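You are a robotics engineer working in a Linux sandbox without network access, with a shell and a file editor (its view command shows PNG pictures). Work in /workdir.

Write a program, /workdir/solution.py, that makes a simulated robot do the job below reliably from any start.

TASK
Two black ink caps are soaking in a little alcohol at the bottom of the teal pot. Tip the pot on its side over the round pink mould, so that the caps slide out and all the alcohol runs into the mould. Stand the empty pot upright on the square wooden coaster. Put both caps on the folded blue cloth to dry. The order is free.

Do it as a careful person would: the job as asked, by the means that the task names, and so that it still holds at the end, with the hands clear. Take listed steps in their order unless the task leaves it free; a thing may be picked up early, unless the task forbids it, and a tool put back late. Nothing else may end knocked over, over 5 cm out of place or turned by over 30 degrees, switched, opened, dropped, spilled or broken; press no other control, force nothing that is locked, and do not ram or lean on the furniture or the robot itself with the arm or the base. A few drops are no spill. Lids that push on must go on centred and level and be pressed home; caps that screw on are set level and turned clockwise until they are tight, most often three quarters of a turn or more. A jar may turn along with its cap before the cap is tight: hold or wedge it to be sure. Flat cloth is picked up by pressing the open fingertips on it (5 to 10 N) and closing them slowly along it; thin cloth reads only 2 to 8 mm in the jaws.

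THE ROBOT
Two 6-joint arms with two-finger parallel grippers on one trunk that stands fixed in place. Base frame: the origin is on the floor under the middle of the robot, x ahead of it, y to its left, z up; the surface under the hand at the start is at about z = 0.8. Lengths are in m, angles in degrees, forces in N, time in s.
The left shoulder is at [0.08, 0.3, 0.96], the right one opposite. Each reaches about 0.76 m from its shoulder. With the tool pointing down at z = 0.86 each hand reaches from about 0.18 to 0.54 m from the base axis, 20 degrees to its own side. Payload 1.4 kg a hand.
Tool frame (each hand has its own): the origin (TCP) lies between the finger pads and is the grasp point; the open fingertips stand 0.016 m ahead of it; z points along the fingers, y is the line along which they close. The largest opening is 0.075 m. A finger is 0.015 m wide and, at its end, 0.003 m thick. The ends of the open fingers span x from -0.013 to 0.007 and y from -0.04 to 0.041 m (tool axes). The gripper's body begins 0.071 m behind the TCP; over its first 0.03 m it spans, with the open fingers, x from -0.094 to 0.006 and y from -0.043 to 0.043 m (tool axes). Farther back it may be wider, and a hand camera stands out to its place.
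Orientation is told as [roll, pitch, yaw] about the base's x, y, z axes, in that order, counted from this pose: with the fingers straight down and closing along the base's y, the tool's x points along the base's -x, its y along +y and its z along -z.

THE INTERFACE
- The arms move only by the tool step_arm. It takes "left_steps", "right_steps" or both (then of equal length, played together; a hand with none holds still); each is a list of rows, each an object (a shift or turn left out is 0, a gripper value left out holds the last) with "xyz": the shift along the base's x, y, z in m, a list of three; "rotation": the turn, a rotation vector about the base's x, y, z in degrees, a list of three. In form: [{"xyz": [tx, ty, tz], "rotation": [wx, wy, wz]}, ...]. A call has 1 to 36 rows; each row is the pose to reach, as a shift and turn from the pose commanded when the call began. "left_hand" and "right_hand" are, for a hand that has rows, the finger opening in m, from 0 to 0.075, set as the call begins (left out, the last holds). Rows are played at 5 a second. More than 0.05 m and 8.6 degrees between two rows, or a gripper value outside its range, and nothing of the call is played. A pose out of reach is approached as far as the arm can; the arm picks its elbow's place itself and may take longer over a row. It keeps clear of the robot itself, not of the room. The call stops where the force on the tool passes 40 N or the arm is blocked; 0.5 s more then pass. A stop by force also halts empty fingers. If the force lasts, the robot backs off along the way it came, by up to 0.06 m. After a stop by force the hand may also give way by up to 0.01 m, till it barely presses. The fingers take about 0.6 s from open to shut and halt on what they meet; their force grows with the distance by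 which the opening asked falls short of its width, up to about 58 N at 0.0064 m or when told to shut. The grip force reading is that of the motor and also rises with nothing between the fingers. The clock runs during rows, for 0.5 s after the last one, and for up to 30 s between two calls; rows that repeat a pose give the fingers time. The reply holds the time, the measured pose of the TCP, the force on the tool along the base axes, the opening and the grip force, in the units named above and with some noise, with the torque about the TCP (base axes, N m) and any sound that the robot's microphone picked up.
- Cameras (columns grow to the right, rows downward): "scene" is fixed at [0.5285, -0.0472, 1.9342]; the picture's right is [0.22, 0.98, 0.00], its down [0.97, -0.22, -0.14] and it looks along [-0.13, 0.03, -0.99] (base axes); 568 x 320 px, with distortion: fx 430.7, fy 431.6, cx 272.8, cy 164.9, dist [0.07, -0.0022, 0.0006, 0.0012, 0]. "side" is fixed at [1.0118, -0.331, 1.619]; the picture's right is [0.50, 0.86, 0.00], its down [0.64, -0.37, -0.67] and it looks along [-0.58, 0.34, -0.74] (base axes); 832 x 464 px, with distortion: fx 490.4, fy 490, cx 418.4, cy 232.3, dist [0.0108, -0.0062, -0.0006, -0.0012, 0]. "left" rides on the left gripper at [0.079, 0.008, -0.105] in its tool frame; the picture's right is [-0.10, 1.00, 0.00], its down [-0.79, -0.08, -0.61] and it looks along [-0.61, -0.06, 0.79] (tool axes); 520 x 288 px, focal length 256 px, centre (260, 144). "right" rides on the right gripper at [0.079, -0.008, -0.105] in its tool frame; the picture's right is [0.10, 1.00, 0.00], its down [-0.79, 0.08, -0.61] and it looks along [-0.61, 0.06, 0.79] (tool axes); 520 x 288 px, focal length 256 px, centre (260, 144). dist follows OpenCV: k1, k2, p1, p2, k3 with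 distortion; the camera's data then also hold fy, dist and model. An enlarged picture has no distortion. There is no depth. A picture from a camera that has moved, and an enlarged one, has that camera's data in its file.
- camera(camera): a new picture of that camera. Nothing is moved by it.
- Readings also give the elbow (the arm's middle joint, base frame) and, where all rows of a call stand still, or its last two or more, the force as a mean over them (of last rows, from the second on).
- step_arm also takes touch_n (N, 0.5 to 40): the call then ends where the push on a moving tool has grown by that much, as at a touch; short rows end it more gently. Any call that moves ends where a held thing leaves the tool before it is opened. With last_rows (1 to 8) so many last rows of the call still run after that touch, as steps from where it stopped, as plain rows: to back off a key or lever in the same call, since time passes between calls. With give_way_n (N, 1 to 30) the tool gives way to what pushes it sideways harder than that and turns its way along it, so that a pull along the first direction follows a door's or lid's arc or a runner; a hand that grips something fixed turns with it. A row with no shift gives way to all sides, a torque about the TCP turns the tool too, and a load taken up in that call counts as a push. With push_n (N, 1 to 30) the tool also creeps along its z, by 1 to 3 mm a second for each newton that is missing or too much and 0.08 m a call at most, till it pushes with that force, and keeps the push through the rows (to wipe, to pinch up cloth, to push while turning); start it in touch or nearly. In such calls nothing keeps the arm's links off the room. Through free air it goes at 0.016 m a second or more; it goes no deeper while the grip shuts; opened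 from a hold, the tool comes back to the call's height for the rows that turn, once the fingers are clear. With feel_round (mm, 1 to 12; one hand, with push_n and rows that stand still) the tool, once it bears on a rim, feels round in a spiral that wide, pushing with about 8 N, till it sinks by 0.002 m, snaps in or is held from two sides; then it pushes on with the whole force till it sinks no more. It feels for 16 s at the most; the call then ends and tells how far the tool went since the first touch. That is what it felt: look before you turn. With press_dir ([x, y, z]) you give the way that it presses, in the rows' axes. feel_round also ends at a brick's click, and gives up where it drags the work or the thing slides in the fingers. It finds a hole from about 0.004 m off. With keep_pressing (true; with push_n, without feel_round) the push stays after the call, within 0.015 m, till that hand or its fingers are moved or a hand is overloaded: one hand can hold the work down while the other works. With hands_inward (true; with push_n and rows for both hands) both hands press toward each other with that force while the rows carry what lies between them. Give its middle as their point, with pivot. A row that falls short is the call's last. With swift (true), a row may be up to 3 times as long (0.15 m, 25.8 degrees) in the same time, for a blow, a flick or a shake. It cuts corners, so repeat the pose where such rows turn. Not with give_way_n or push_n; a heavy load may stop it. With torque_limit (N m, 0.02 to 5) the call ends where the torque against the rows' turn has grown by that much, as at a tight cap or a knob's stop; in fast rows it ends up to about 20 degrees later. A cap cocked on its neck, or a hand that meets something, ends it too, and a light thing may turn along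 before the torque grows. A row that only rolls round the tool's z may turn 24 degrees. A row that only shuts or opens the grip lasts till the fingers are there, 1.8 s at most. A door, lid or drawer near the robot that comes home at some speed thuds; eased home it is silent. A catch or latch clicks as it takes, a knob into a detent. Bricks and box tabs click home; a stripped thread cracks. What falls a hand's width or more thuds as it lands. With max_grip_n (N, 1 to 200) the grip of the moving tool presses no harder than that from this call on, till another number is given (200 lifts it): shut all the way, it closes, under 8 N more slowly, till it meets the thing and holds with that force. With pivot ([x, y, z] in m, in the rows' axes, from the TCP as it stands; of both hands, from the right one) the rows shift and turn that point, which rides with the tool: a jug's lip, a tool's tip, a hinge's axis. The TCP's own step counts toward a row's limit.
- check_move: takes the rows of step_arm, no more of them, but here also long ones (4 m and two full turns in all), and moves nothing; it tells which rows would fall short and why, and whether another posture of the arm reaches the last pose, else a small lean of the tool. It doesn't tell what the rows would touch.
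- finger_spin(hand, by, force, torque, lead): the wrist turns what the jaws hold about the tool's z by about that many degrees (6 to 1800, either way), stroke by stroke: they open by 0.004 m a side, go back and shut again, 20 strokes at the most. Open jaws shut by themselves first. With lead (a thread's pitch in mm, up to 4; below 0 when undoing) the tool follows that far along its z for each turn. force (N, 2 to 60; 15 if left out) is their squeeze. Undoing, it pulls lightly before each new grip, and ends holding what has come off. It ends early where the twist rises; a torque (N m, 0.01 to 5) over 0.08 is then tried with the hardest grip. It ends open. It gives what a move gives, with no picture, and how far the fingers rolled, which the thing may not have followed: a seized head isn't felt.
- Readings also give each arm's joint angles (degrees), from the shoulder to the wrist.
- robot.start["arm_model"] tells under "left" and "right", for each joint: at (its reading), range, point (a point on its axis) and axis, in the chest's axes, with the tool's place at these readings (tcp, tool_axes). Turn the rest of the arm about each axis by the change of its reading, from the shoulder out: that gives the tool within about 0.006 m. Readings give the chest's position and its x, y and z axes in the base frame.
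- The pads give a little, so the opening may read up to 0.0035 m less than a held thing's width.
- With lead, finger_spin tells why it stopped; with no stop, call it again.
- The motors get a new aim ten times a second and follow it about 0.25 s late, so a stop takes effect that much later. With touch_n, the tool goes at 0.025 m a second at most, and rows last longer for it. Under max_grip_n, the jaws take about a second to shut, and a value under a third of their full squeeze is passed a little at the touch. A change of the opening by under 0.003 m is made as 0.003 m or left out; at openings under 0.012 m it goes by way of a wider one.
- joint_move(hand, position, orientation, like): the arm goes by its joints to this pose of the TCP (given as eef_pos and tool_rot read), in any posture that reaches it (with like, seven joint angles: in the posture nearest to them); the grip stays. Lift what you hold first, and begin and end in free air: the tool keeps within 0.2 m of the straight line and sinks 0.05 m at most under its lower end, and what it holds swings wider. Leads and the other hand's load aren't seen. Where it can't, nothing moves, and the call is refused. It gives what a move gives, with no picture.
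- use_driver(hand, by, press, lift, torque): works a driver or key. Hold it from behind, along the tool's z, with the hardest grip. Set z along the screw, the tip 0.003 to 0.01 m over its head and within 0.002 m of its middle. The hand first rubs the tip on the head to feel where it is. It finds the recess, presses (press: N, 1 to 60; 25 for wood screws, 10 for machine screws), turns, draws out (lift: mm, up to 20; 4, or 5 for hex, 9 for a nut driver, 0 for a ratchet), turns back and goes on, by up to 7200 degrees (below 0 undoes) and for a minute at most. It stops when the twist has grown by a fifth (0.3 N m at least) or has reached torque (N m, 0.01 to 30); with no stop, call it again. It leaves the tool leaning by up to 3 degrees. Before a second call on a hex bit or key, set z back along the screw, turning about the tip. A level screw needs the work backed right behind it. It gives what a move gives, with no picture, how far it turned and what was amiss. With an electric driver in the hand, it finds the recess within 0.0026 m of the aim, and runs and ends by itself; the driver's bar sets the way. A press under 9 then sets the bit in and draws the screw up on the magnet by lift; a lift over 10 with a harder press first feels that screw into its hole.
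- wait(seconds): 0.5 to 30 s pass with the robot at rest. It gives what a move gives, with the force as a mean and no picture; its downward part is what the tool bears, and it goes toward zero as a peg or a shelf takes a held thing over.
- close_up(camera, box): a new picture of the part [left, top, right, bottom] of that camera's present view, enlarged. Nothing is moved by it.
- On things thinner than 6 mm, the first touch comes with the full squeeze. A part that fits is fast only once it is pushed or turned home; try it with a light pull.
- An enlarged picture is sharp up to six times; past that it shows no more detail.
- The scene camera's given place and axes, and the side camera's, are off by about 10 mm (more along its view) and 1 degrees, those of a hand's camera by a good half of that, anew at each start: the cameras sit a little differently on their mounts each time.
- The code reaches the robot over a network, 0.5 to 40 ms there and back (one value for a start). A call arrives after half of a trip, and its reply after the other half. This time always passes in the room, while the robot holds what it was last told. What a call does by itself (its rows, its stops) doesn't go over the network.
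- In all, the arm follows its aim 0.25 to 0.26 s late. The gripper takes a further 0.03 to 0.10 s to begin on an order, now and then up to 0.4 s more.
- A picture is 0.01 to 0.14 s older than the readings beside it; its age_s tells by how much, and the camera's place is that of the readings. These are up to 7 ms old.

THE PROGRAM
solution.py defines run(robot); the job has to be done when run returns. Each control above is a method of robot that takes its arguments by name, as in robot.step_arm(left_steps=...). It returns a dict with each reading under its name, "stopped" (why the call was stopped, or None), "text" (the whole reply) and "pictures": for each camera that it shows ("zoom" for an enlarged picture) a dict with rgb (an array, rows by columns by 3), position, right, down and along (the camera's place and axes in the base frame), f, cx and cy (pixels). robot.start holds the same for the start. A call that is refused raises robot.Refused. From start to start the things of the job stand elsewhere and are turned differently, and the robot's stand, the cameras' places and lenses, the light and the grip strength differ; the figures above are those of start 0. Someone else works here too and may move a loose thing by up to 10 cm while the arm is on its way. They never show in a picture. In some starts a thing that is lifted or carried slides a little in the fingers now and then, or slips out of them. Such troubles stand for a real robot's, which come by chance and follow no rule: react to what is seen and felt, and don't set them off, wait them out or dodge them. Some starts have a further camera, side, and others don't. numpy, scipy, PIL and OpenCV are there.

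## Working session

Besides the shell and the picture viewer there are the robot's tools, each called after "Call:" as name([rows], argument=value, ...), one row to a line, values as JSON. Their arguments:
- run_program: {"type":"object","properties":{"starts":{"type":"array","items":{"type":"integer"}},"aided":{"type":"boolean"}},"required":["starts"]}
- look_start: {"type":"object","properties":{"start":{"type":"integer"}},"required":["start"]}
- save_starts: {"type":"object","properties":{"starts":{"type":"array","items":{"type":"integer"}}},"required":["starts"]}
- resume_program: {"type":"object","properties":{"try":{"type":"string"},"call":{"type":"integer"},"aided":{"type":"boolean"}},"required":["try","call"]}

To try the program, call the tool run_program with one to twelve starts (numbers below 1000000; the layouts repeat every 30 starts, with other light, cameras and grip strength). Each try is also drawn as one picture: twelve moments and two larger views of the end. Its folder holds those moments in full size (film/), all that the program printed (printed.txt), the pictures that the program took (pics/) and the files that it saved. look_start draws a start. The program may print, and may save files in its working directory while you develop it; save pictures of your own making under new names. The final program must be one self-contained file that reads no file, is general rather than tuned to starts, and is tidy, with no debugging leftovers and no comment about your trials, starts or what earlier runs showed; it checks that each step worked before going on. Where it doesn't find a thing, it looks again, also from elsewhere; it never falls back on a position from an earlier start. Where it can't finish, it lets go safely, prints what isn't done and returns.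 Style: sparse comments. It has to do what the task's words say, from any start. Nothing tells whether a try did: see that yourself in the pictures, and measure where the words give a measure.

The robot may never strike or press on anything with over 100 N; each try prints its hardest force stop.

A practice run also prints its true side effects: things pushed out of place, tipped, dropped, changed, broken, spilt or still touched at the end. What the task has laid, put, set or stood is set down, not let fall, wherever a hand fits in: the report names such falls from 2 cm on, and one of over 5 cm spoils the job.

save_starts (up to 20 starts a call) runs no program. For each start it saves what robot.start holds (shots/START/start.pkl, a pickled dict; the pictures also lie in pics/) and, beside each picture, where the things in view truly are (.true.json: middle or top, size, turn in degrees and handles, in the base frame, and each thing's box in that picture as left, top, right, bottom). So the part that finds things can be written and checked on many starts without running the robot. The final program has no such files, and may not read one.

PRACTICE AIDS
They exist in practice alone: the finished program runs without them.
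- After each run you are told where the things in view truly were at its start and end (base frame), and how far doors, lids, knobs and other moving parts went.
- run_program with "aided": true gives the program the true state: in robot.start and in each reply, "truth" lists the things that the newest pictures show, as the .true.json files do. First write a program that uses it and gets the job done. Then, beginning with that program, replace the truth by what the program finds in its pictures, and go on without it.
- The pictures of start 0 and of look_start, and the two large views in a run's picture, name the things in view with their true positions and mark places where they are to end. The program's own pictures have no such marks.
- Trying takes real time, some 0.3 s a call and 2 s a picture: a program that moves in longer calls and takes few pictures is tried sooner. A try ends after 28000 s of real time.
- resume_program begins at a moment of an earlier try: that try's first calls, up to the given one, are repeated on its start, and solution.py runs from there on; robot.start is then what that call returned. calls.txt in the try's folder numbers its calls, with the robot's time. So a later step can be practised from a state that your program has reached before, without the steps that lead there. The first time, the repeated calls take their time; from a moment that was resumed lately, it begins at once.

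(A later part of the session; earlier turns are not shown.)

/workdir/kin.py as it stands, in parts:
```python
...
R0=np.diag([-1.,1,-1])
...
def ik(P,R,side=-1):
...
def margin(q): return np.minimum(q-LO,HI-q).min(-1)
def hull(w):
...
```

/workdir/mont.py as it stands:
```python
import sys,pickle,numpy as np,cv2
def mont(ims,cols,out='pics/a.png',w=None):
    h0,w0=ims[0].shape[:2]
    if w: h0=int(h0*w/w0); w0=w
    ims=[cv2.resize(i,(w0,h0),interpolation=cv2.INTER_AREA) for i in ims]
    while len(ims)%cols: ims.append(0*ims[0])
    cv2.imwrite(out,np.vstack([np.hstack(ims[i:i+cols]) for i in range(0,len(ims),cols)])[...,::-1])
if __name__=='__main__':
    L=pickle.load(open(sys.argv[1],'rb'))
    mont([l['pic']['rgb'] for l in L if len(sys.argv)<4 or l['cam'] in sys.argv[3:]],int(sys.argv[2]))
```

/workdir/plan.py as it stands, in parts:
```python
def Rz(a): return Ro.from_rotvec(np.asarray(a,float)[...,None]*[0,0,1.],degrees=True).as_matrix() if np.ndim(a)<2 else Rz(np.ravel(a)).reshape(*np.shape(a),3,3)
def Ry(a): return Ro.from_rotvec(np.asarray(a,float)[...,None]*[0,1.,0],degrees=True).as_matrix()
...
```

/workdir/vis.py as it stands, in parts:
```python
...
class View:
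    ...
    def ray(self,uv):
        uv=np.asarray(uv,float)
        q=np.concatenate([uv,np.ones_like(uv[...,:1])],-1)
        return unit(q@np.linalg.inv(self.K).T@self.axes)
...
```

View /workdir/pics/a.png

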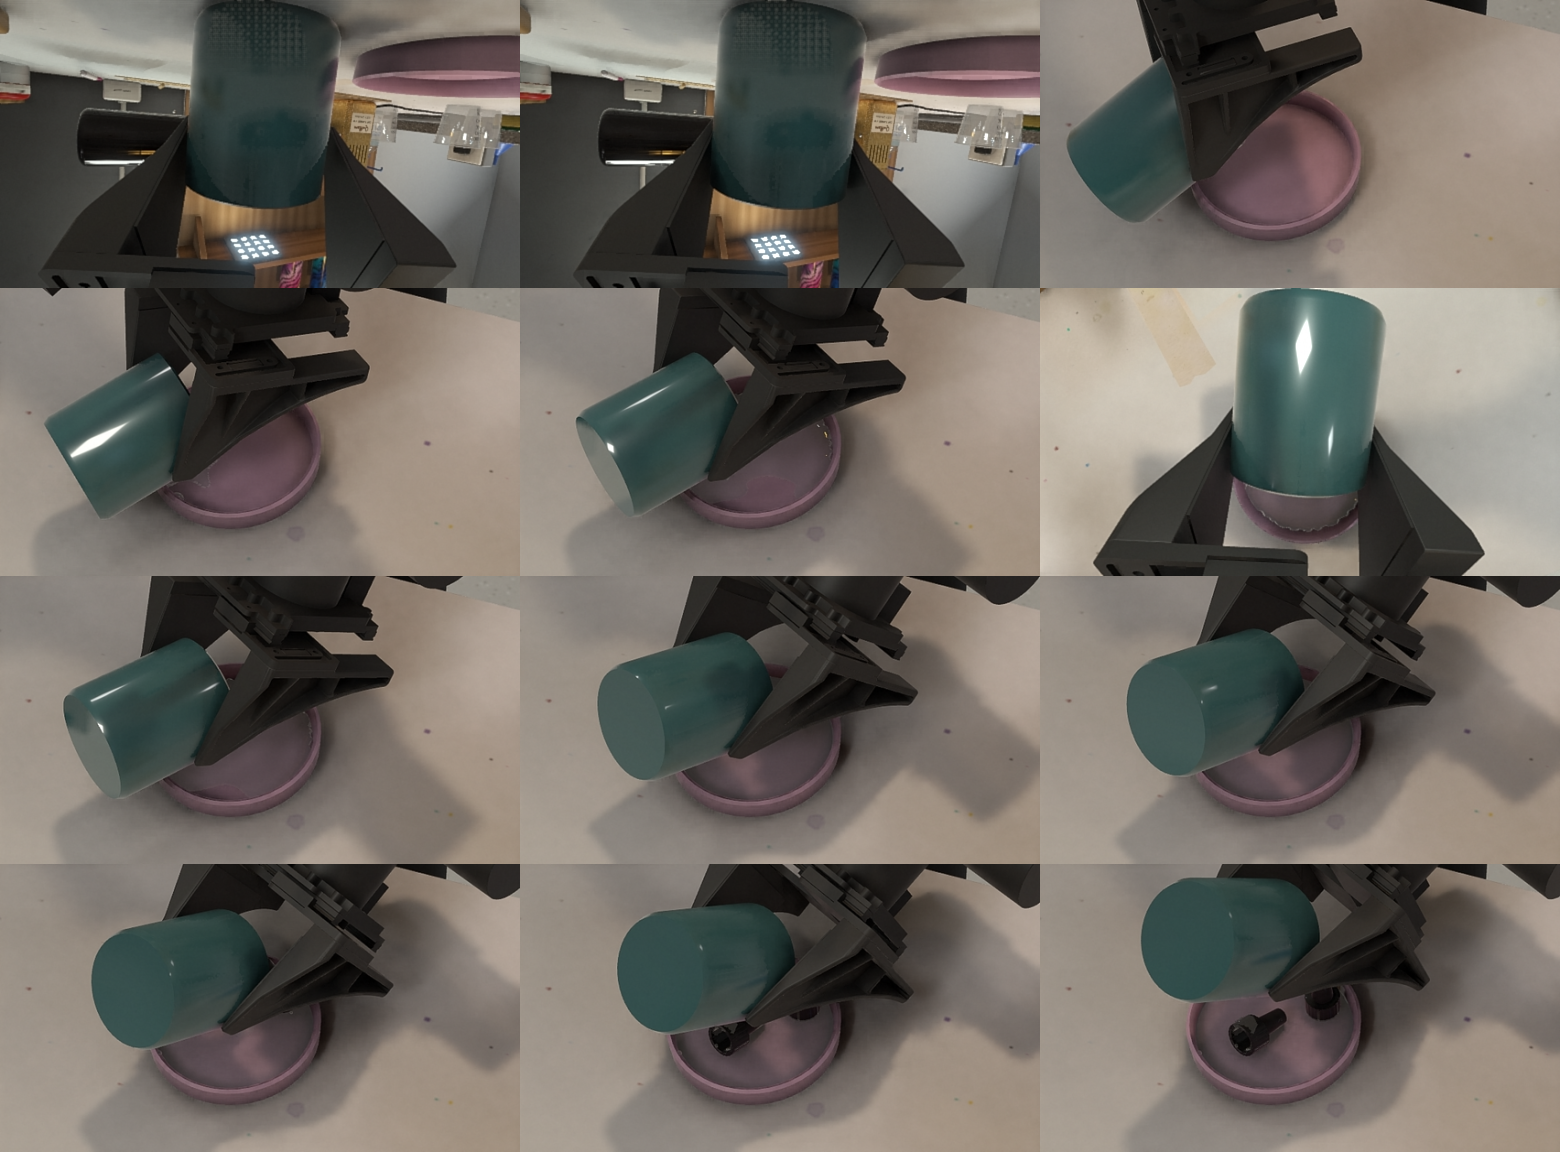

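```bash
cd /workdir; cat > t6.py <<'E'
from kin import *
import pickle
np.set_printoptions(precision=2,suppress=True,linewidth=200)
M=pickle.load(open('runs/007_start1/moves.pkl','rb'))
st=pickle.load(open('shots/1/start.pkl','rb'))
P=np.array(st['right_eef_pos']); R=Ro.from_euler('xyz',st['right_tool_rot'],degrees=True).as_matrix()@R0
qp=ik(P,R)
for h,d,r,(p,rr),stop,F in M:
    if h!='right': continue
    P=P+d; R=r@R
    qc=ik(P,R); q=ik(p,rr)
    print('dq',(q-qp).round(1),'q-cmd',(q-qc),(1000*(p-P)).round(1)); qp=q
for l in pickle.load(open('runs/005_start0/log.pkl','rb')):
    print(l['cam'],l['tag'],l['o']['time_s'],l['o'][l['cam']+'_eef_pos'],[t['centre'] for t in l['truth'] if t['name']=='coaster mould'])
E
python3 t6.py
cat > t7.py <<'E'
from vis import *
from kin import *
import pickle
np.set_printoptions(precision=1,suppress=True,linewidth=200)
from mont import mont
ims=[]
for h in('left','right'):
    for s in (1,2,4):
        L=[l['pic']['rgb'].astype(float).mean(-1) for l in pickle.load(open(f'runs/006_start{s}/log.pkl','rb')) if l['cam']==h][:5]
        m=np.max(L,0); ims.append(cv2.resize(np.dstack([m]*3).astype(np.uint8)[80:160,160:370],None,fx=2.5,fy=2.5,interpolation=cv2.INTER_CUBIC))
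mont(ims,3)
E
python3 t7.py
```

```text
dq [ -0.   -1.7 -10.3  12.8  -0.   -0. ] q-cmd [-0.04  0.6   0.2   0.01 -0.   -0.04] [-1.1 -0.3 -4. ]
dq [ 46.4 -32.8  63.5 -91.7 -22.2   8.2] q-cmd [-0.5  -0.64 -0.17  0.45  0.76 -0.01] [ 1.  -0.6  3.3]
dq [  0.   14.2   3.4 -16.7  -0.6   0.2] q-cmd [-0.05 -0.52 -0.01  0.09 -0.    0.33] [0.6 0.5 3. ]
dq [-0.2 -0.   0.2 -0.1  0.6 -0.5] q-cmd [ 0.15 -0.26  0.15 -0.36 -0.11  0.22] [-0.2  1.   2. ]
dq [-0.1 -0.  -0.   0.1 -0.1 -0. ] q-cmd [ 0.22 -0.03  0.27 -0.75 -0.3   0.1 ] [-0.2  0.8  1.1]
dq [-3.   6.4 -6.7 -0.4  2.6 -1.3] q-cmd [ 0.08 -0.38  0.78 -1.06 -0.17  0.28] [-1.2 -0.6  1.4]
dq [-0.   0.6 -0.6  0.3  0.1 -0.1] q-cmd [-0.04 -0.16  0.64 -1.1   0.03  0.38] [-0.5 -0.4  0.8]
dq [-2.1  4.9 -7.6  2.2  1.9 -1.6] q-cmd [-0.02 -0.51  0.85 -0.99  0.23  0.13] [-1.5 -0.5  1.7]
dq [ 0.1  0.3 -0.4  0.3 -0.3  0.1] q-cmd [ 0.08 -0.53  0.6  -0.62  0.05 -0.08] [-1.2 -0.1  2.2]
dq [-0.1 -0.  -0.   0.   0.   0. ] q-cmd [-0.06 -0.54  0.58 -0.58  0.09 -0.05] [-0.6 -0.8  2.3]
dq [ 0.1 -5.4 -2.1 11.9  0.1 -0. ] q-cmd [-0.04  1.19  1.09  1.73  0.09 -0.23] [ -9.3  -8.4 -21. ]
dq [-0.1 -1.  -0.9 -1.6  0.3  0.1] q-cmd [-0.14  1.5   0.97  2.53  0.4  -0.31] [ -9.7  -8.6 -26.2]
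dq [-14.1  35.7 -68.5  77.7  78.2 -82.5] q-cmd [-0.03 -0.16  1.06 -0.08 -2.07  0.3 ] [-0.3 -5.2 -8.3]
dq [ 0.6 -0.8  7.3 -4.9 -2.  -1.9] q-cmd [-0.23  1.89  0.49  0.43 -1.24  0.53] [ -2.3  -6.4 -21. ]
dq [  3.9  -6.1   1.1  -0.1 -15.2  -1.4] q-cmd [-0.16  1.44  0.87  0.11 -0.59  0.64] [ -3.   -5.3 -18.1]
dq [  4.4  -0.8  -2.1   3.1 -14.3  -4.8] q-cmd [-0.18  1.3   1.16  0.49 -0.23  0.35] [ -5.3  -6.6 -18.8]
dq [  5.2   0.3  -1.3   0.7 -14.7  -2.3] q-cmd [-0.26  1.07  0.52  0.79  0.62  0.37] [ -4.7  -4.8 -13.6]
dq [  5.8   1.3  -0.4   0.7 -15.8  -0.6] q-cmd [-0.2  -0.14  0.53  0.92  1.16  0.42] [-5.3 -3.3 -3.9]
dq [ 0.1  1.3  0.2 -0.3 -0.6  0.4] q-cmd [-0.13 -0.12  0.82  0.79  1.18  0.12] [-6.1 -3.3 -5.4]
dq [  3.7   0.7   1.5  -2.6 -10.1   1.4] q-cmd [-0.14 -0.25  0.53  0.76  1.72  0.18] [-5.5 -1.4 -4. ]
dq [ 3.2  3.8 -1.4  0.9 -9.4 -3.7] q-cmd [-0.24 -0.02  0.94 -0.02  2.02  0.45] [-4.6 -1.6 -8.3]
dq [ 3.3  3.3 -1.6  1.6 -9.7 -3.3] q-cmd [-0.21 -0.03  0.73  0.44  2.22  0.37] [-4.6 -2.3 -8.4]
dq [ 1.7  1.2 -0.1 -0.6 -5.2  1.2] q-cmd [-0.16 -0.1   0.74  0.36  2.46  0.1 ] [-4.5 -1.5 -8.7]
dq [ 1.4  1.5 -0.5  0.2 -5.1  1.2] q-cmd [-0.2   0.    0.26  0.72  2.75 -0.16] [-3.6 -0.9 -8.4]
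dq [ 1.5  1.4  0.1 -0.7 -5.6  1.6] q-cmd [-0.1  -0.08  0.26  0.37  2.49 -0.06] [-2.8  0.1 -7.3]
dq [ 1.   1.8 -0.2  0.5 -4.3 -2.4] q-cmd [-0.17  0.14  0.29 -0.    2.49  0.64] [-2.  -0.9 -9.3]
dq [ 1.   1.2  0.   0.5 -4.5 -3.8] q-cmd [-0.26 -0.1   0.37 -0.06  2.88  0.06] [-1.1 -1.2 -9. ]
dq [ 1.1  1.6 -0.4  0.9 -5.3  1.9] q-cmd [-0.22 -0.59  1.45 -0.95  2.95 -0.93] [-1.1 -2.2 -9.9]
dq [ 0.8  2.7 -3.1  3.5 -5.   3.9] q-cmd [-0.18 -0.13  0.67  0.05  3.02 -0.31] [ -0.8  -2.7 -10.7]
dq [ 0.5  1.4 -0.7  0.4 -5.1  1.6] q-cmd [-0.26 -0.22  0.48 -0.32  2.98 -0.5 ] [ 1.  -2.3 -9.1]
dq [ 0.1 -1.2 -1.1  4.3  0.  -0.1] q-cmd [-0.13  1.53  0.79 -0.36  3.02 -0.56] [ -0.6  -3.3 -24.7]
right up 2.9 [0.3945, -0.2994, 0.9375] [[0.466, 0.088, 0.807]]
left up 2.9 [0.397, 0.3029, 0.9399] [[0.466, 0.088, 0.807]]
right top 6.6 [0.4775, -0.0787, 0.9613] [[0.466, 0.088, 0.807]]
right pre 10.0 [0.4415, -0.0976, 0.9194] [[0.466, 0.088, 0.807]]
right pre 12.5 [0.4479, -0.0933, 0.8651] [[0.466, 0.088, 0.807]]
right pre 14.9 [0.4771, -0.0776, 0.8604] [[0.466, 0.088, 0.807]]
left mould 18.4 [0.4403, 0.102, 0.9434] [[0.466, 0.088, 0.807]]
left mould 21.0 [0.4651, 0.0876, 0.8795] [[0.522, 0.056, 0.807]]
left mould 24.9 [0.4646, 0.0874, 0.8596] [[0.522, 0.056, 0.807]]
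left mould 30.4 [0.4663, 0.0874, 0.8611] [[0.522, 0.056, 0.807]]
```

View /workdir/pics/a.png

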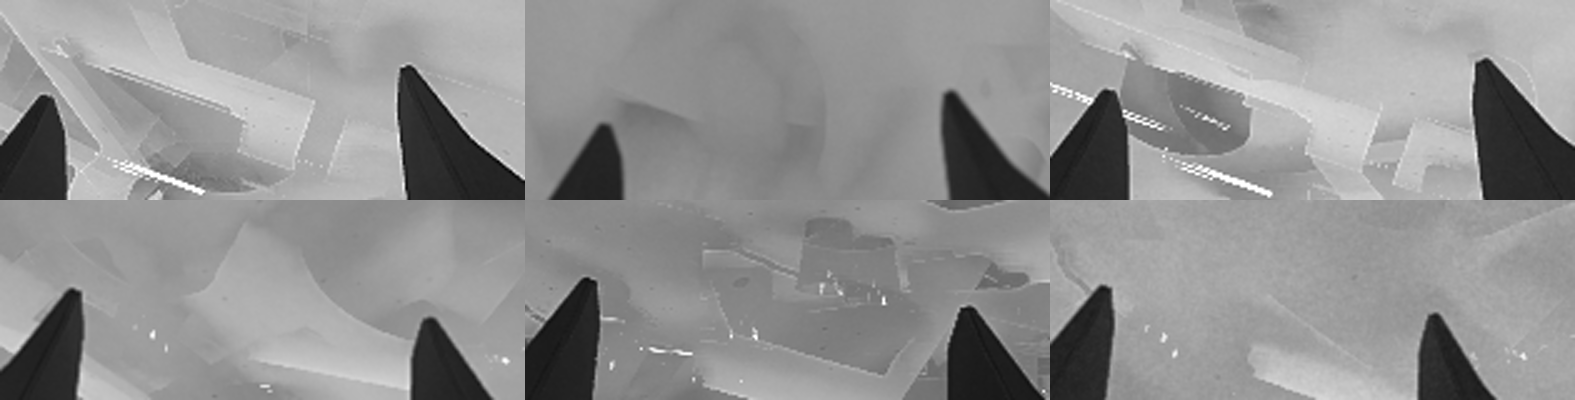

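```bash
cd /workdir; cat > t8.py <<'E'
from kin import *
exec(open('plan.py').read())
G,F=np.meshgrid(np.arange(-180,180,4.),np.arange(-60,61,4.),indexing='ij')
H=hull(0.068); H[H[:,2]==-0.058,2]=-0.05
def best(m,al,hg,th,side,mg):
    Rg=Ry(-al)@R0; Rd=Rz(G)@Ry(th); Rp=Rd@Rz(F); R=Rp@Rg
    P=np.array([*m,0])-0.02*Rz(G)[...,0]-Rd@np.array([0.034,0,0.075])+Rp@np.array([0,0,hg])
    zl=np.maximum(0.01-(P[...,2,None]+R[...,2,:]@H.T).min(-1),0.022)
    P[...,2]+=0.8+zl
    ok=margin(ik(P,R,side))>mg
    return zl[ok].min()*1000 if ok.any() else 99
for al,hg,side in[(60,0.055,-1),(65,0.058,-1),(60,0.055,1)]:
    print(al,hg,side)
    for x in(0.33,0.38,0.44,0.5,0.53,0.56,0.59,0.62):
        print(x,[int(best((x,y),al,hg,122,side,5)) for y in(-0.05,0,0.05,0.1,0.15,0.2,0.25)])
E
python3 t8.py
cat > t9.py <<'E'
from vis import *
import pickle
np.set_printoptions(precision=1,suppress=True,linewidth=200)
from scipy.spatial.transform import Rotation as Ro
R0=np.diag([-1.,1,-1])
def tips(grey):
    out=[]
    for c0,c1 in((60,245),(275,460)):
        g=cv2.resize(grey[70:200,c0:c1].astype(np.float32),None,fx=4,fy=4,interpolation=cv2.INTER_CUBIC)
        dark=np.percentile(g,8); light=np.median(g[:160])
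        n,lab,st,_=cv2.connectedComponentsWithStats((g<0.5*(dark+light)).astype(np.uint8))
        v,u=np.nonzero(lab==1+st[1:,4].argmax())
        top=v<v.min()+8
        out.append([(u[top].mean()+0.5)/4-0.5+c0,v.min()/4-0.5+70])
    return np.array(out)
A={'left':[],'right':[]}
for s in range(40):
    st=pickle.load(open(f'shots/{s}/start.pkl','rb'))
    for h in A:
        c=st['pictures'][h]; A[h].append(np.r_[tips(c['rgb'].max(-1)).ravel(),c['f']])
for h in A:
    a=np.array(A[h]); print(h,np.percentile(a,[0,16,50,84,100],axis=0).T)
FIT={(1,'right'):[1.7,0.4,1.2,0.3,0.1,0.1],(1,'left'):[0.4,5,-1.4,.1,-.6,-.2],(2,'right'):[-2.7,0,6.9,.2,.1,0],(2,'left'):[6.6,-.2,-1.5,.2,-.5,0],(3,'right'):[1.5,2.1,-4.8,-.2,1,-.2],(3,'left'):[3.3,2.3,-.3,-.3,-.1,0],(4,'right'):[6.9,4.5,-7.4,-.5,.2,-.2],(4,'left'):[-2.8,-2.5,2.1,-.8,-.7,.1]}
for (s,h),x in FIT.items():
    L=[l for l in pickle.load(open(f'runs/006_start{s}/log.pkl','rb')) if l['cam']==h]
    t=tips(np.max([l['pic']['rgb'].max(-1) for l in L[:5]],0)); l=L[0]; v=View(l['pic'])
    P=np.array(l['o'][h+'_eef_pos']); R=Ro.from_euler('xyz',l['o'][h+'_tool_rot'],degrees=True).as_matrix()@R0
    e=R.T@(v.eye-P); d=Ro.from_rotvec(x[3:],degrees=True).apply(v.ray(t)@R); e2=e+np.array(x[:3])/1000
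    p=e2+d*((0.016-e2[2])/d[:,2])[:,None]
    print(s,h,t.ravel(),p.ravel()*1000,e*1000)
print((v.axes@R).round(4).tolist())
E
python3 t9.py
```

```text
60 0.055 -1
0.33 [30, 30, 30, 30, 30, 30, 39]
0.38 [30, 30, 30, 30, 30, 30, 46]
0.44 [30, 30, 30, 30, 30, 39, 99]
0.5 [30, 30, 30, 30, 43, 99, 99]
0.53 [30, 30, 30, 39, 52, 99, 99]
0.56 [30, 30, 33, 49, 99, 99, 99]
0.59 [30, 36, 49, 62, 99, 99, 99]
0.62 [39, 46, 59, 99, 99, 99, 99]
65 0.058 -1
0.33 [23, 23, 23, 23, 23, 23, 30]
0.38 [23, 23, 23, 23, 23, 23, 37]
0.44 [23, 23, 23, 23, 23, 37, 52]
0.5 [23, 23, 23, 23, 33, 49, 99]
0.53 [23, 23, 23, 30, 43, 99, 99]
0.56 [23, 23, 27, 40, 55, 99, 99]
0.59 [23, 27, 40, 49, 99, 99, 99]
0.62 [30, 37, 52, 99, 99, 99, 99]
60 0.055 1
0.33 [30, 30, 30, 30, 30, 30, 30]
0.38 [30, 30, 30, 30, 30, 30, 30]
0.44 [30, 30, 30, 30, 30, 30, 30]
0.5 [30, 30, 30, 30, 30, 30, 30]
0.53 [30, 30, 30, 30, 30, 30, 30]
0.56 [33, 30, 30, 30, 30, 30, 30]
0.59 [49, 36, 30, 30, 30, 30, 30]
0.62 [59, 46, 39, 33, 30, 30, 30]
left [[ 61.6 178.7 189.2 207.4 238.8]
 [ 69.5  69.5 117.1 124.8 134.2]
 [277.  321.2 330.1 342.2 381.1]
 [ 69.5  77.1 105.  114.3 123. ]
 [256.1 256.1 256.1 256.1 256.1]]
right [[172.  181.1 189.5 195.9 198.6]
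 [ 97.8 103.6 110.6 117.2 123.8]
 [277.  318.2 330.9 338.6 406.1]
 [ 69.5 113.9 121.6 127.6 135. ]
 [256.1 256.1 256.1 256.1 256.1]]
1 right [188.7 114.8 331.6 126.5] [  4.7 -39.4  16.    4.9  40.1  16. ] [  79.3   -7.7 -105.4]
1 left [177.6 117.5 322.8 105.5] [  6.2 -39.8  16.    6.4  41.   16. ] [  79.1    8.4 -104.5]
2 right [184.4 110.5 336.9 122. ] [  6.8 -39.5  16.    7.6  40.   16. ] [  79.7   -7.7 -104.7]
2 left [191.3 128.8 329.9 116. ] [  3.9 -40.   16.    5.   39.4  16. ] [  78.7    8.3 -104.2]
3 right [184.9 111.  322.  122. ] [  5.7 -39.3  16.    6.   39.   16. ] [  79.2   -8.  -105.1]
3 left [186.5 125.2 326.  113.8] [  7.5 -38.1  16.    7.   39.9  16. ] [  80.1    7.6 -104.7]
4 right [181.  113.8 313.4 124.8] [  5.7 -39.6  16.    5.5  38.7  16. ] [  79.6   -7.8 -105.1]
4 left [182.6 115.2 333.7 102.8] [  8.1 -40.8  16.    7.   39.5  16. ] [  79.8    8.3 -103.8]
[[-0.0976, 0.9953, 0.0004], [-0.7874, -0.077, -0.6115], [-0.6086, -0.0601, 0.7912]]
```

```bash
mkdir -p /workdir/src; cd /workdir; cat > src/a_head.py <<'E'
"""Tip the teal pot out over the pink mould, stand it on the coaster, lay the caps on the cloth.

Lengths are in m and angles in degrees unless a comment says otherwise.
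"""
from collections import namedtuple

import cv2
import numpy as np
from scipy.ndimage import map_coordinates
from scipy.spatial.transform import Rotation

TABLE = 0.8
UP = np.array([0.0, 0.0, 1.0])
WORK_AREA = np.array([[0.2, -0.55], [0.7, 0.6]])

POT_R, POT_H = 0.034, 0.075
MOULD_R, MOULD_INNER, MOULD_H, MOULD_FLOOR = 0.0522, 0.0485, 0.014, 0.004
COASTER_SIDE, COASTER_H = 0.1, 0.012
CLOTH_H = 0.02
CAP_R, CAP_SKIRT, CAP_TIP_R, CAP_H = 0.011, 0.016, 0.006, 0.034

Pose = namedtuple("Pose", "p r")
Body = namedtuple("Body", "colour radius height points")


class Stuck(Exception):
    """The job cannot go on."""


# ---------------------------------------------------------------- geometry

def unit(v):
    return v / np.maximum(np.linalg.norm(v, axis=-1, keepdims=True), 1e-12)


def turn(vector):
    v = np.asarray(vector, float)
    return Rotation.from_rotvec(v.reshape(-1, 3), degrees=True).as_matrix().reshape(v.shape + (3,))


def turn_vector(matrix):
    return Rotation.from_matrix(matrix).as_rotvec(degrees=True)


def about(axis, angle):
    return turn(np.asarray(angle, float)[..., None] * np.eye(3)["xyz".index(axis)])


def apply(pose, points):
    return pose.p[..., None, :] + points @ np.swapaxes(pose.r, -1, -2)


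def compose(a, b):
    return Pose(a.p + (a.r @ b.p[..., None])[..., 0], a.r @ b.r)


def inverse(a):
    return Pose(-a.r.T @ a.p, a.r.T)


def shifted(pose, by):
    return Pose(pose.p + by, pose.r)


def on_table(xy, height=0.0):
    return np.array([xy[0], xy[1], TABLE + height])


def gap(a, b):
    return float(np.hypot(a[0] - b[0], a[1] - b[1]))


def grid(*axes):
    return [g.ravel() for g in np.meshgrid(*axes, indexing="ij")]


def prism(radius, low, high, sides=48):
    a = (np.arange(sides) + 0.5) * 2 * np.pi / sides
    return np.array([[radius * np.cos(t), radius * np.sin(t), z] for z in (low, high) for t in a])


BODIES = {
    "mould": Body("pink", MOULD_R, MOULD_H, prism(MOULD_R, 0, MOULD_H)),
    "pot": Body("teal", POT_R, POT_H, prism(POT_R, 0, POT_H)),
    "coaster": Body("wood", COASTER_SIDE / 2, COASTER_H,
                    prism(COASTER_SIDE / np.sqrt(2), 0, COASTER_H, 4)),
}


# ---------------------------------------------------------------- arm model

DOWN = np.diag([-1.0, 1.0, -1.0])
UPPER_ARM, FOREARM, ELBOW_BEND, WRIST_LINK = 0.264, 0.2522, 13.8, 0.074
WRIST = np.array([-0.044, 0.0, -0.1663])
JOINT_LOW = np.array([-148, -88, 22, -88, -88, -118.0])
JOINT_HIGH = np.array([148, 118, 175, 88, 88, 118.0])
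OPEN, TIP_AHEAD = 0.075, 0.016
LENS = np.array([0.079, 0.0, -0.105])


def shoulder(side):
    return np.array([0.06, 0.3 * side, 0.96])


def forward(joints, side):
    q = np.radians(joints)
    upper, pitch = q[..., 1], q[..., 1:4].sum(-1)
    fore = upper + q[..., 2] - np.radians(ELBOW_BEND)
    r = (about("z", joints[..., 0]) @ about("y", np.degrees(pitch))
         @ about("x", -joints[..., 4]) @ about("z", joints[..., 5]))
    out = 0.02 + UPPER_ARM * np.sin(upper) + FOREARM * np.sin(fore) + WRIST_LINK * np.sin(pitch)
    rise = UPPER_ARM * np.cos(upper) + FOREARM * np.cos(fore) + WRIST_LINK * np.cos(pitch)
    wrist = np.stack([out * np.cos(q[..., 0]), out * np.sin(q[..., 0]), rise], -1)
    return Pose(shoulder(side) + wrist - r @ WRIST, r)


def joints_for(pose, side):
    """Elbow-up solution; out of reach shows as an elbow angle under its range."""
    w = pose.p + pose.r @ WRIST - shoulder(side)
    pan = np.arctan2(w[..., 1], w[..., 0])
    radial = np.stack([np.cos(pan), np.sin(pan), 0 * pan], -1)
    x, z = pose.r[..., 0], pose.r[..., 2]
    swing = np.arcsin(np.clip((z * np.cross(UP, radial)).sum(-1), -1, 1))
    pitch = np.arctan2((z * radial).sum(-1), z[..., 2]) % (2 * np.pi)
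    out = np.hypot(w[..., 0], w[..., 1]) - 0.02 - WRIST_LINK * np.sin(pitch)
    rise = w[..., 2] - WRIST_LINK * np.cos(pitch)
    c = (out ** 2 + rise ** 2 - UPPER_ARM ** 2 - FOREARM ** 2) / (2 * UPPER_ARM * FOREARM)
    bend = np.arccos(np.clip(c, -1, 1))
    upper = np.arctan2(out, rise) - np.arctan2(FOREARM * np.sin(bend), UPPER_ARM + FOREARM * np.cos(bend))
    elbow = bend + np.radians(ELBOW_BEND) - 5 * np.maximum(c - 1, 0)
    x0 = radial * np.cos(pitch)[..., None] - UP * np.sin(pitch)[..., None]
    roll = np.arctan2((x * np.cross(z, x0)).sum(-1), (x * x0).sum(-1))
    return np.degrees(np.stack([pan, upper, elbow, pitch - upper - elbow, swing, roll], -1))


def slack(joints):
    return np.minimum(joints - JOINT_LOW, JOINT_HIGH - joints).min(-1)


def hand_outline(width=OPEN):
    """Outermost points of fingers, body, wrist and camera in the tool frame."""
    half = width / 2
    one_side = [(0.007, half + 0.003, TIP_AHEAD), (-0.009, half + 0.003, TIP_AHEAD),
                (-0.05, half + 0.015, -0.035), (0.007, half + 0.022, -0.06),
                (-0.095, half + 0.022, -0.05), (-0.095, 0.043, -0.1), (0.006, 0.043, -0.1),
                (0.096, 0.018, -0.107), (0.079, 0.018, -0.123), (0.079, 0.018, -0.09)]
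    points = np.array(one_side)
    return np.vstack([points, points * [1, -1, 1], prism(0.05, -0.21, -0.15, 8) + WRIST * [1, 0, 0]])


HAND = hand_outline()


def lowest(pose, points=HAND):
    return pose.p[..., 2] + (pose.r[..., 2, :] @ points.T).min(-1) - TABLE
E
cat > src/b_vision.py <<'E'


# ---------------------------------------------------------------- vision

Fit = namedtuple("Fit", "pose information cover")


class View:
    """A picture with its camera pose and colours taken relative to the table top."""

    def __init__(self, picture, camera):
        self.rgb, self.camera = picture["rgb"], camera
        self.lens = np.array([[picture["f"], 0, picture["cx"] - 0.5],
                              [0, picture.get("fy", picture["f"]), picture["cy"] - 0.5],
                              [0, 0, 1]])
        if "dist" in picture:
            self.rgb = cv2.undistort(self.rgb, self.lens, np.array(picture["dist"], float))
        self.size = np.array(self.rgb.shape[1::-1])
        soft = np.log(cv2.GaussianBlur(self.rgb.astype(np.float32), (0, 0), 1.0) + 4)
        tone = np.dstack([soft[..., 0] - soft[..., 1], soft[..., 2] - soft[..., 1], soft[..., 1]])
        red, blue, light = np.moveaxis(tone - self._table_tone(tone), -1, 0)
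        self.light = light
        self.colour = {
            "teal": np.min([-red - 0.07, 0.04 - 0.5 * red - blue, blue + 0.12], 0),
            "pink": np.min([red - 0.11, blue - 0.03, 0.08 + 0.6 * red - blue], 0),
            "wood": np.min([red - 0.06, -blue - 0.15, light + 1.3], 0),
            "blue": np.min([-red - 0.18, blue - 0.25], 0),
            "bare": np.min([0.07 - abs(red), 0.1 - abs(blue), light + 0.4], 0),
        }

    def _table_tone(self, tone):
        rows, columns = np.mgrid[0:self.size[1]:4, 0:self.size[0]:4]
        spot = self.on_level(np.stack([columns, rows], -1), TABLE)
        t = tone[::4, ::4]
        grey = (abs(t[..., 0] - 0.05) < 0.17) & (abs(t[..., 1] + 0.04) < 0.14) & (t[..., 2] > 3.9)
        table = grey & (abs(spot[..., 0] - 0.5) < 0.2) & (abs(spot[..., 1]) < 0.55)
        t = t[table if table.sum() > 200 else grey]
        return np.median(t, 0) if len(t) else np.array([0.05, -0.04, 4.9])

    def project(self, points):
        q = (points - self.camera.p) @ self.camera.r @ self.lens.T
        return q[..., :2] / np.maximum(q[..., 2:], 1e-3)

    def rays(self, pixels):
        q = np.concatenate([pixels, np.ones(pixels.shape[:-1] + (1,))], -1)
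        return unit(q @ np.linalg.inv(self.lens).T @ self.camera.r.T)

    def on_level(self, pixels, z):
        d = self.rays(pixels)
        return self.camera.p + d * ((z - self.camera.p[2]) / np.minimum(d[..., 2:], -1e-3))

    def scale(self, point):
        """Pixels per metre at a point."""
        return self.lens[0, 0] / np.linalg.norm(point - self.camera.p)

    def framed(self, pixels, border=0):
        return ((pixels >= border) & (pixels <= self.size - 1 - border)).all(-1)

    def sample(self, image, pixels, outside=0.0):
        return map_coordinates(image.astype(np.float32), [pixels[..., 1], pixels[..., 0]],
                               order=1, cval=outside)

    def blobs(self, colour):
        mask = cv2.morphologyEx((self.colour[colour] > 0).astype(np.uint8), cv2.MORPH_OPEN, np.ones((3, 3)))
        _, _, stats, middles = cv2.connectedComponentsWithStats(mask)
        return [(middles[i], stats[i, 4]) for i in 1 + np.argsort(-stats[1:, 4])[:8]]


def silhouette(view, body, pose, count=140):
    """Body points spread along its outline, with their pixels and outward normals."""
    pixels = view.project(apply(pose, body.points))
    hull = cv2.convexHull(pixels.astype(np.float32), returnPoints=False)[:, 0]
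    a, b = hull, np.roll(hull, -1)
    step = pixels[b] - pixels[a]
    length = np.maximum(np.linalg.norm(step, axis=1), 1e-9)
    ends = np.cumsum(length)
    along = (np.arange(count) + 0.5) * ends[-1] / count
    i = np.searchsorted(ends, along)
    share = ((along - ends[i]) / length[i] + 1)[:, None]
    points = body.points[a[i]] * (1 - share) + body.points[b[i]] * share
    return points, view.project(apply(pose, points)), unit(step[i, ::-1] * [1, -1])


def best_overlap(view, body, pose, shifts):
    """The shift at which the body's outline best covers its colour, and the share covered."""
    middle = UP * body.height / 2
    rim = silhouette(view, body, pose, 28)[0] - middle
    inner = apply(pose, middle + np.vstack([0.88 * rim, 0.55 * rim[::2], 0.2 * rim[::7]]))
    outer = apply(pose, middle + 1.2 * rim)
    inner, outer = (view.project(p + shifts[:, None]) for p in (inner, outer))
    mask = view.colour[body.colour] > 0
    cover = view.sample(mask, inner).mean(1)
    score = cover - 0.7 * view.sample(mask, outer).mean(1) - view.sample(view.colour["bare"] > 0, inner).mean(1)
    best = np.flatnonzero(score > score.max() - 0.01)
    best = best[np.linalg.norm(shifts[best] - shifts[best].mean(0), axis=1).argmin()]
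    return shifted(pose, shifts[best]), cover[best], score[best]


def find_edges(view, colour, pixels, normals, reach):
    """Distance along each normal to the body's edge, and whether there is one."""
    steps = np.arange(-reach - 8, reach + 4.1, 0.5)
    across = normals[:, None, None, ::-1] * [1, -1] * np.array([-1.0, 0, 1])[:, None]
    at = pixels[:, None, None] + steps[:, None, None] * normals[:, None, None] + across
    rgb = np.stack([view.sample(view.rgb[..., k], at).mean(-1) for k in range(3)], -1)
    tint = view.sample(view.colour[colour], at).mean(-1)
    k = np.arange(16, len(steps) - 8)
    inside = np.max([tint[:, k - j] for j in range(4, 17 if colour == "teal" else 7)], 0)
    slope = np.linalg.norm(rgb[:, k + 2] - rgb[:, k - 2], axis=-1)
    weight = slope * np.clip(inside - tint[:, k + 4], 0, 0.15) * (inside > 0) * (tint[:, k + 6] < 0)
    j = np.clip((weight * np.exp(-(steps[k] / reach) ** 2)).argmax(1), 1, len(k) - 2)
    n = np.arange(len(j))
    before, peak, after = slope[n, j - 1], slope[n, j], slope[n, j + 1]
    offset = steps[k[j]] + 0.5 * np.clip((before - after) / np.minimum(2 * (before - 2 * peak + after), -1e-9), -1, 1)
    edge = pixels + offset[:, None] * normals
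    hidden = view.sample(view.light, edge + 3 * normals) < -1.1
    return offset, (weight[n, j] > 0) & (peak > 4) & view.framed(edge, 4) & ~hidden


def fit_outline(view, body, pose, spread, frame=np.eye(3)):
    """Fit the outline to the picture's edges; spread is the prior in mm and degrees along frame."""
    middle = UP * body.height / 2
    axes = np.kron(np.eye(2), frame)
    prior = axes @ np.diag(1.0 / np.square(spread)) @ axes.T
    total = np.zeros(6)
    pixel = view.scale(pose.p) * 0.001
    for reach in np.maximum(np.array([7, 5, 3.5, 2.5, 2, 2]) * min(pixel, 1.3), 2).round():
        points, pixels, normals = silhouette(view, body, pose)
        offset, found = find_edges(view, body.colour, pixels, normals, reach)
        world, arms = apply(pose, points), (points - middle) @ pose.r.T
        nudges = [1e-3 * e for e in np.eye(3)] + [np.cross(np.radians(e), arms) for e in np.eye(3)]
        jacobian = np.stack([((view.project(world + 0.1 * d) - pixels) * normals).sum(1) * 10 for d in nudges], 1)
        x = np.zeros(6)
        for width in np.linspace(reach, reach / 4, 6):
            weight = found / (1 + ((offset - jacobian @ x) / width) ** 2) ** 2
            information = 1.5 * (jacobian.T * weight) @ jacobian
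            x = np.linalg.solve(information + prior, 1.5 * (jacobian.T * weight) @ offset - prior @ total)
        total += x
        r = turn(x[3:]) @ pose.r
        pose = Pose(pose.p + x[:3] / 1000 + (pose.r - r) @ middle, r)
    return Fit(pose, information, float(np.mean(found & (abs(offset - jacobian @ x) < 0.9))))


def in_work_area(point):
    return bool(np.all((point[:2] > WORK_AREA[0]) & (point[:2] < WORK_AREA[1])))


def find_body(view, name, expected=None, level=0.0, unsure=1.0):
    """The best fit of an upright body in the picture, or None."""
    body = BODIES[name]
    starts = [] if expected is None else [expected]
    for middle, area in view.blobs(body.colour):
        spot = view.on_level(middle, TABLE + level + body.height / 2)
        full = np.pi * (body.radius * view.scale(spot)) ** 2
        if in_work_area(spot) and 0.08 < area / full < 3.5 and all(gap(spot, s) > 0.03 for s in starts):
            starts.append(spot)
    x, y = grid(*[np.linspace(-0.06, 0.06, 31)] * 2)
    shifts = np.stack([x, y, 0 * x], 1)
    fits = []
    for start in starts[:4]:
        yaws = range(0, 90, 15) if name == "coaster" else [0]
        tries = [best_overlap(view, body, Pose(on_table(start, level), about("z", a)), shifts) for a in yaws]
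        pose, cover, score = max(tries, key=lambda t: t[2])
        if cover > 0.15 and score > 0.1:
            tilt = 0.5 + 3 * unsure
            fit = fit_outline(view, body, pose, [30, 30, 2 + 12 * unsure, tilt, tilt, 30])
            fits.append((fit.cover + score, fit))
    fit = max(fits, key=lambda f: f[0])[1] if fits else None
    return fit if fit and fit.cover > 0.3 and in_work_area(fit.pose.p) else None
E
cat > t10.py <<'E'
import pickle,json,time,sys
exec(open('src/a_head.py').read()+open('src/b_vision.py').read())
np.set_printoptions(precision=1,suppress=True,linewidth=200)
from mont import mont
def cam(c): return Pose(np.array(c['position']),np.array([c['right'],c['down'],c['along']]).T)
N={'mould':'coaster mould','pot':'tool pot','coaster':'wooden coaster'}
def draw(v,n,fit,z=2):
    pts,px,_=silhouette(v,BODIES[n],fit.pose,60)
    c=px.mean(0); r=max(np.ptp(px,axis=0))*0.75; k=200/(2*r)
    im=cv2.warpAffine(v.rgb,np.array([[k,0,100-k*c[0]],[0,k,100-k*c[1]]]),(200,200),flags=cv2.INTER_CUBIC)
    for p in px: cv2.circle(im,tuple(np.round((p-c)*k+100).astype(int)),0,(255,255,0),-1)
    return im
if __name__=='__main__':
  ims=[]; t0=time.time(); S={n:[] for n in N}
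  for s in range(40):
    st=pickle.load(open(f'shots/{s}/start.pkl','rb'))
    T={t['name']:t for c in('scene','side') for t in json.load(open(f'shots/{s}/pics/000_{c}.true.json'))['things']}
    for c in('scene','side'):
        v=View(st['pictures'][c],cam(st['pictures'][c])); E={}
        for n in N:
            f=find_body(v,n)
            if f is None: print(s,c,n,'none'); continue
            mid=f.pose.p+f.pose.r[:,2]*BODIES[n].height/2
            E[n]=(v.on_level(v.project(mid),T[N[n]]['centre'][2])-T[N[n]]['centre'])*1000,f
        m=np.median([e[0] for e in E.values()],0)
        for n,(e,f) in E.items():
            S[n].append([np.linalg.norm(e-m),np.linalg.norm(e),f.cover,f.pose.p[2]*1000-800])
            if np.linalg.norm(e-m)>9 or f.cover<0.45: print(s,c,n,e,m,round(f.cover,2)); ims.append(draw(v,n,f))
  for n in N: print(n,len(S[n]),np.percentile(S[n],[5,50,95],axis=0).T)
  print(time.time()-t0); mont(ims[:24],8)
E
python3 t10.py
```

```text
1 side mould [-19.    7.2   0. ] [-18.3   6.3   0. ] 0.44
4 side mould [  9.5 -11.6  -0. ] [  9.5 -13.8   0. ] 0.42
5 side mould none
6 side mould none
8 side mould [-4.6 -4.5  0. ] [-3.6 -5.   0. ] 0.43
16 scene coaster [ 15.4 -17.5   0. ] [ 15.4 -17.2   0. ] 0.34
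22 side mould [-3.  -2.2 -0. ] [-3.  -2.3  0. ] 0.36
26 side mould none
27 scene mould [-15.6  21.5   0. ] [-13.5  21.5   0. ] 0.41
29 side coaster none
34 side coaster none
35 side coaster none
36 scene mould [ 7.  -1.5  0. ] [ 5.  -1.5  0. ] 0.43
36 side coaster none
39 side coaster [210.5 772.9   0. ] [  2.2 -10.6   0. ] 0.36
mould 77 [[  0.    1.9   5.1]
 [  3.6  14.1  29.4]
 [  0.4   0.9   1. ]
 [-31.5  -9.8   3.4]]
pot 80 [[  0.    0.6   2.5]
 [  3.8  12.5  29.3]
 [  0.7   0.8   0.9]
 [-37.9 -21.3  -3.2]]
coaster 76 [[  0.    1.9   5.8]
 [  4.9  13.9  36.4]
 [  0.6   0.9   1. ]
 [-17.7  -2.6  17.4]]
27.538244009017944
```

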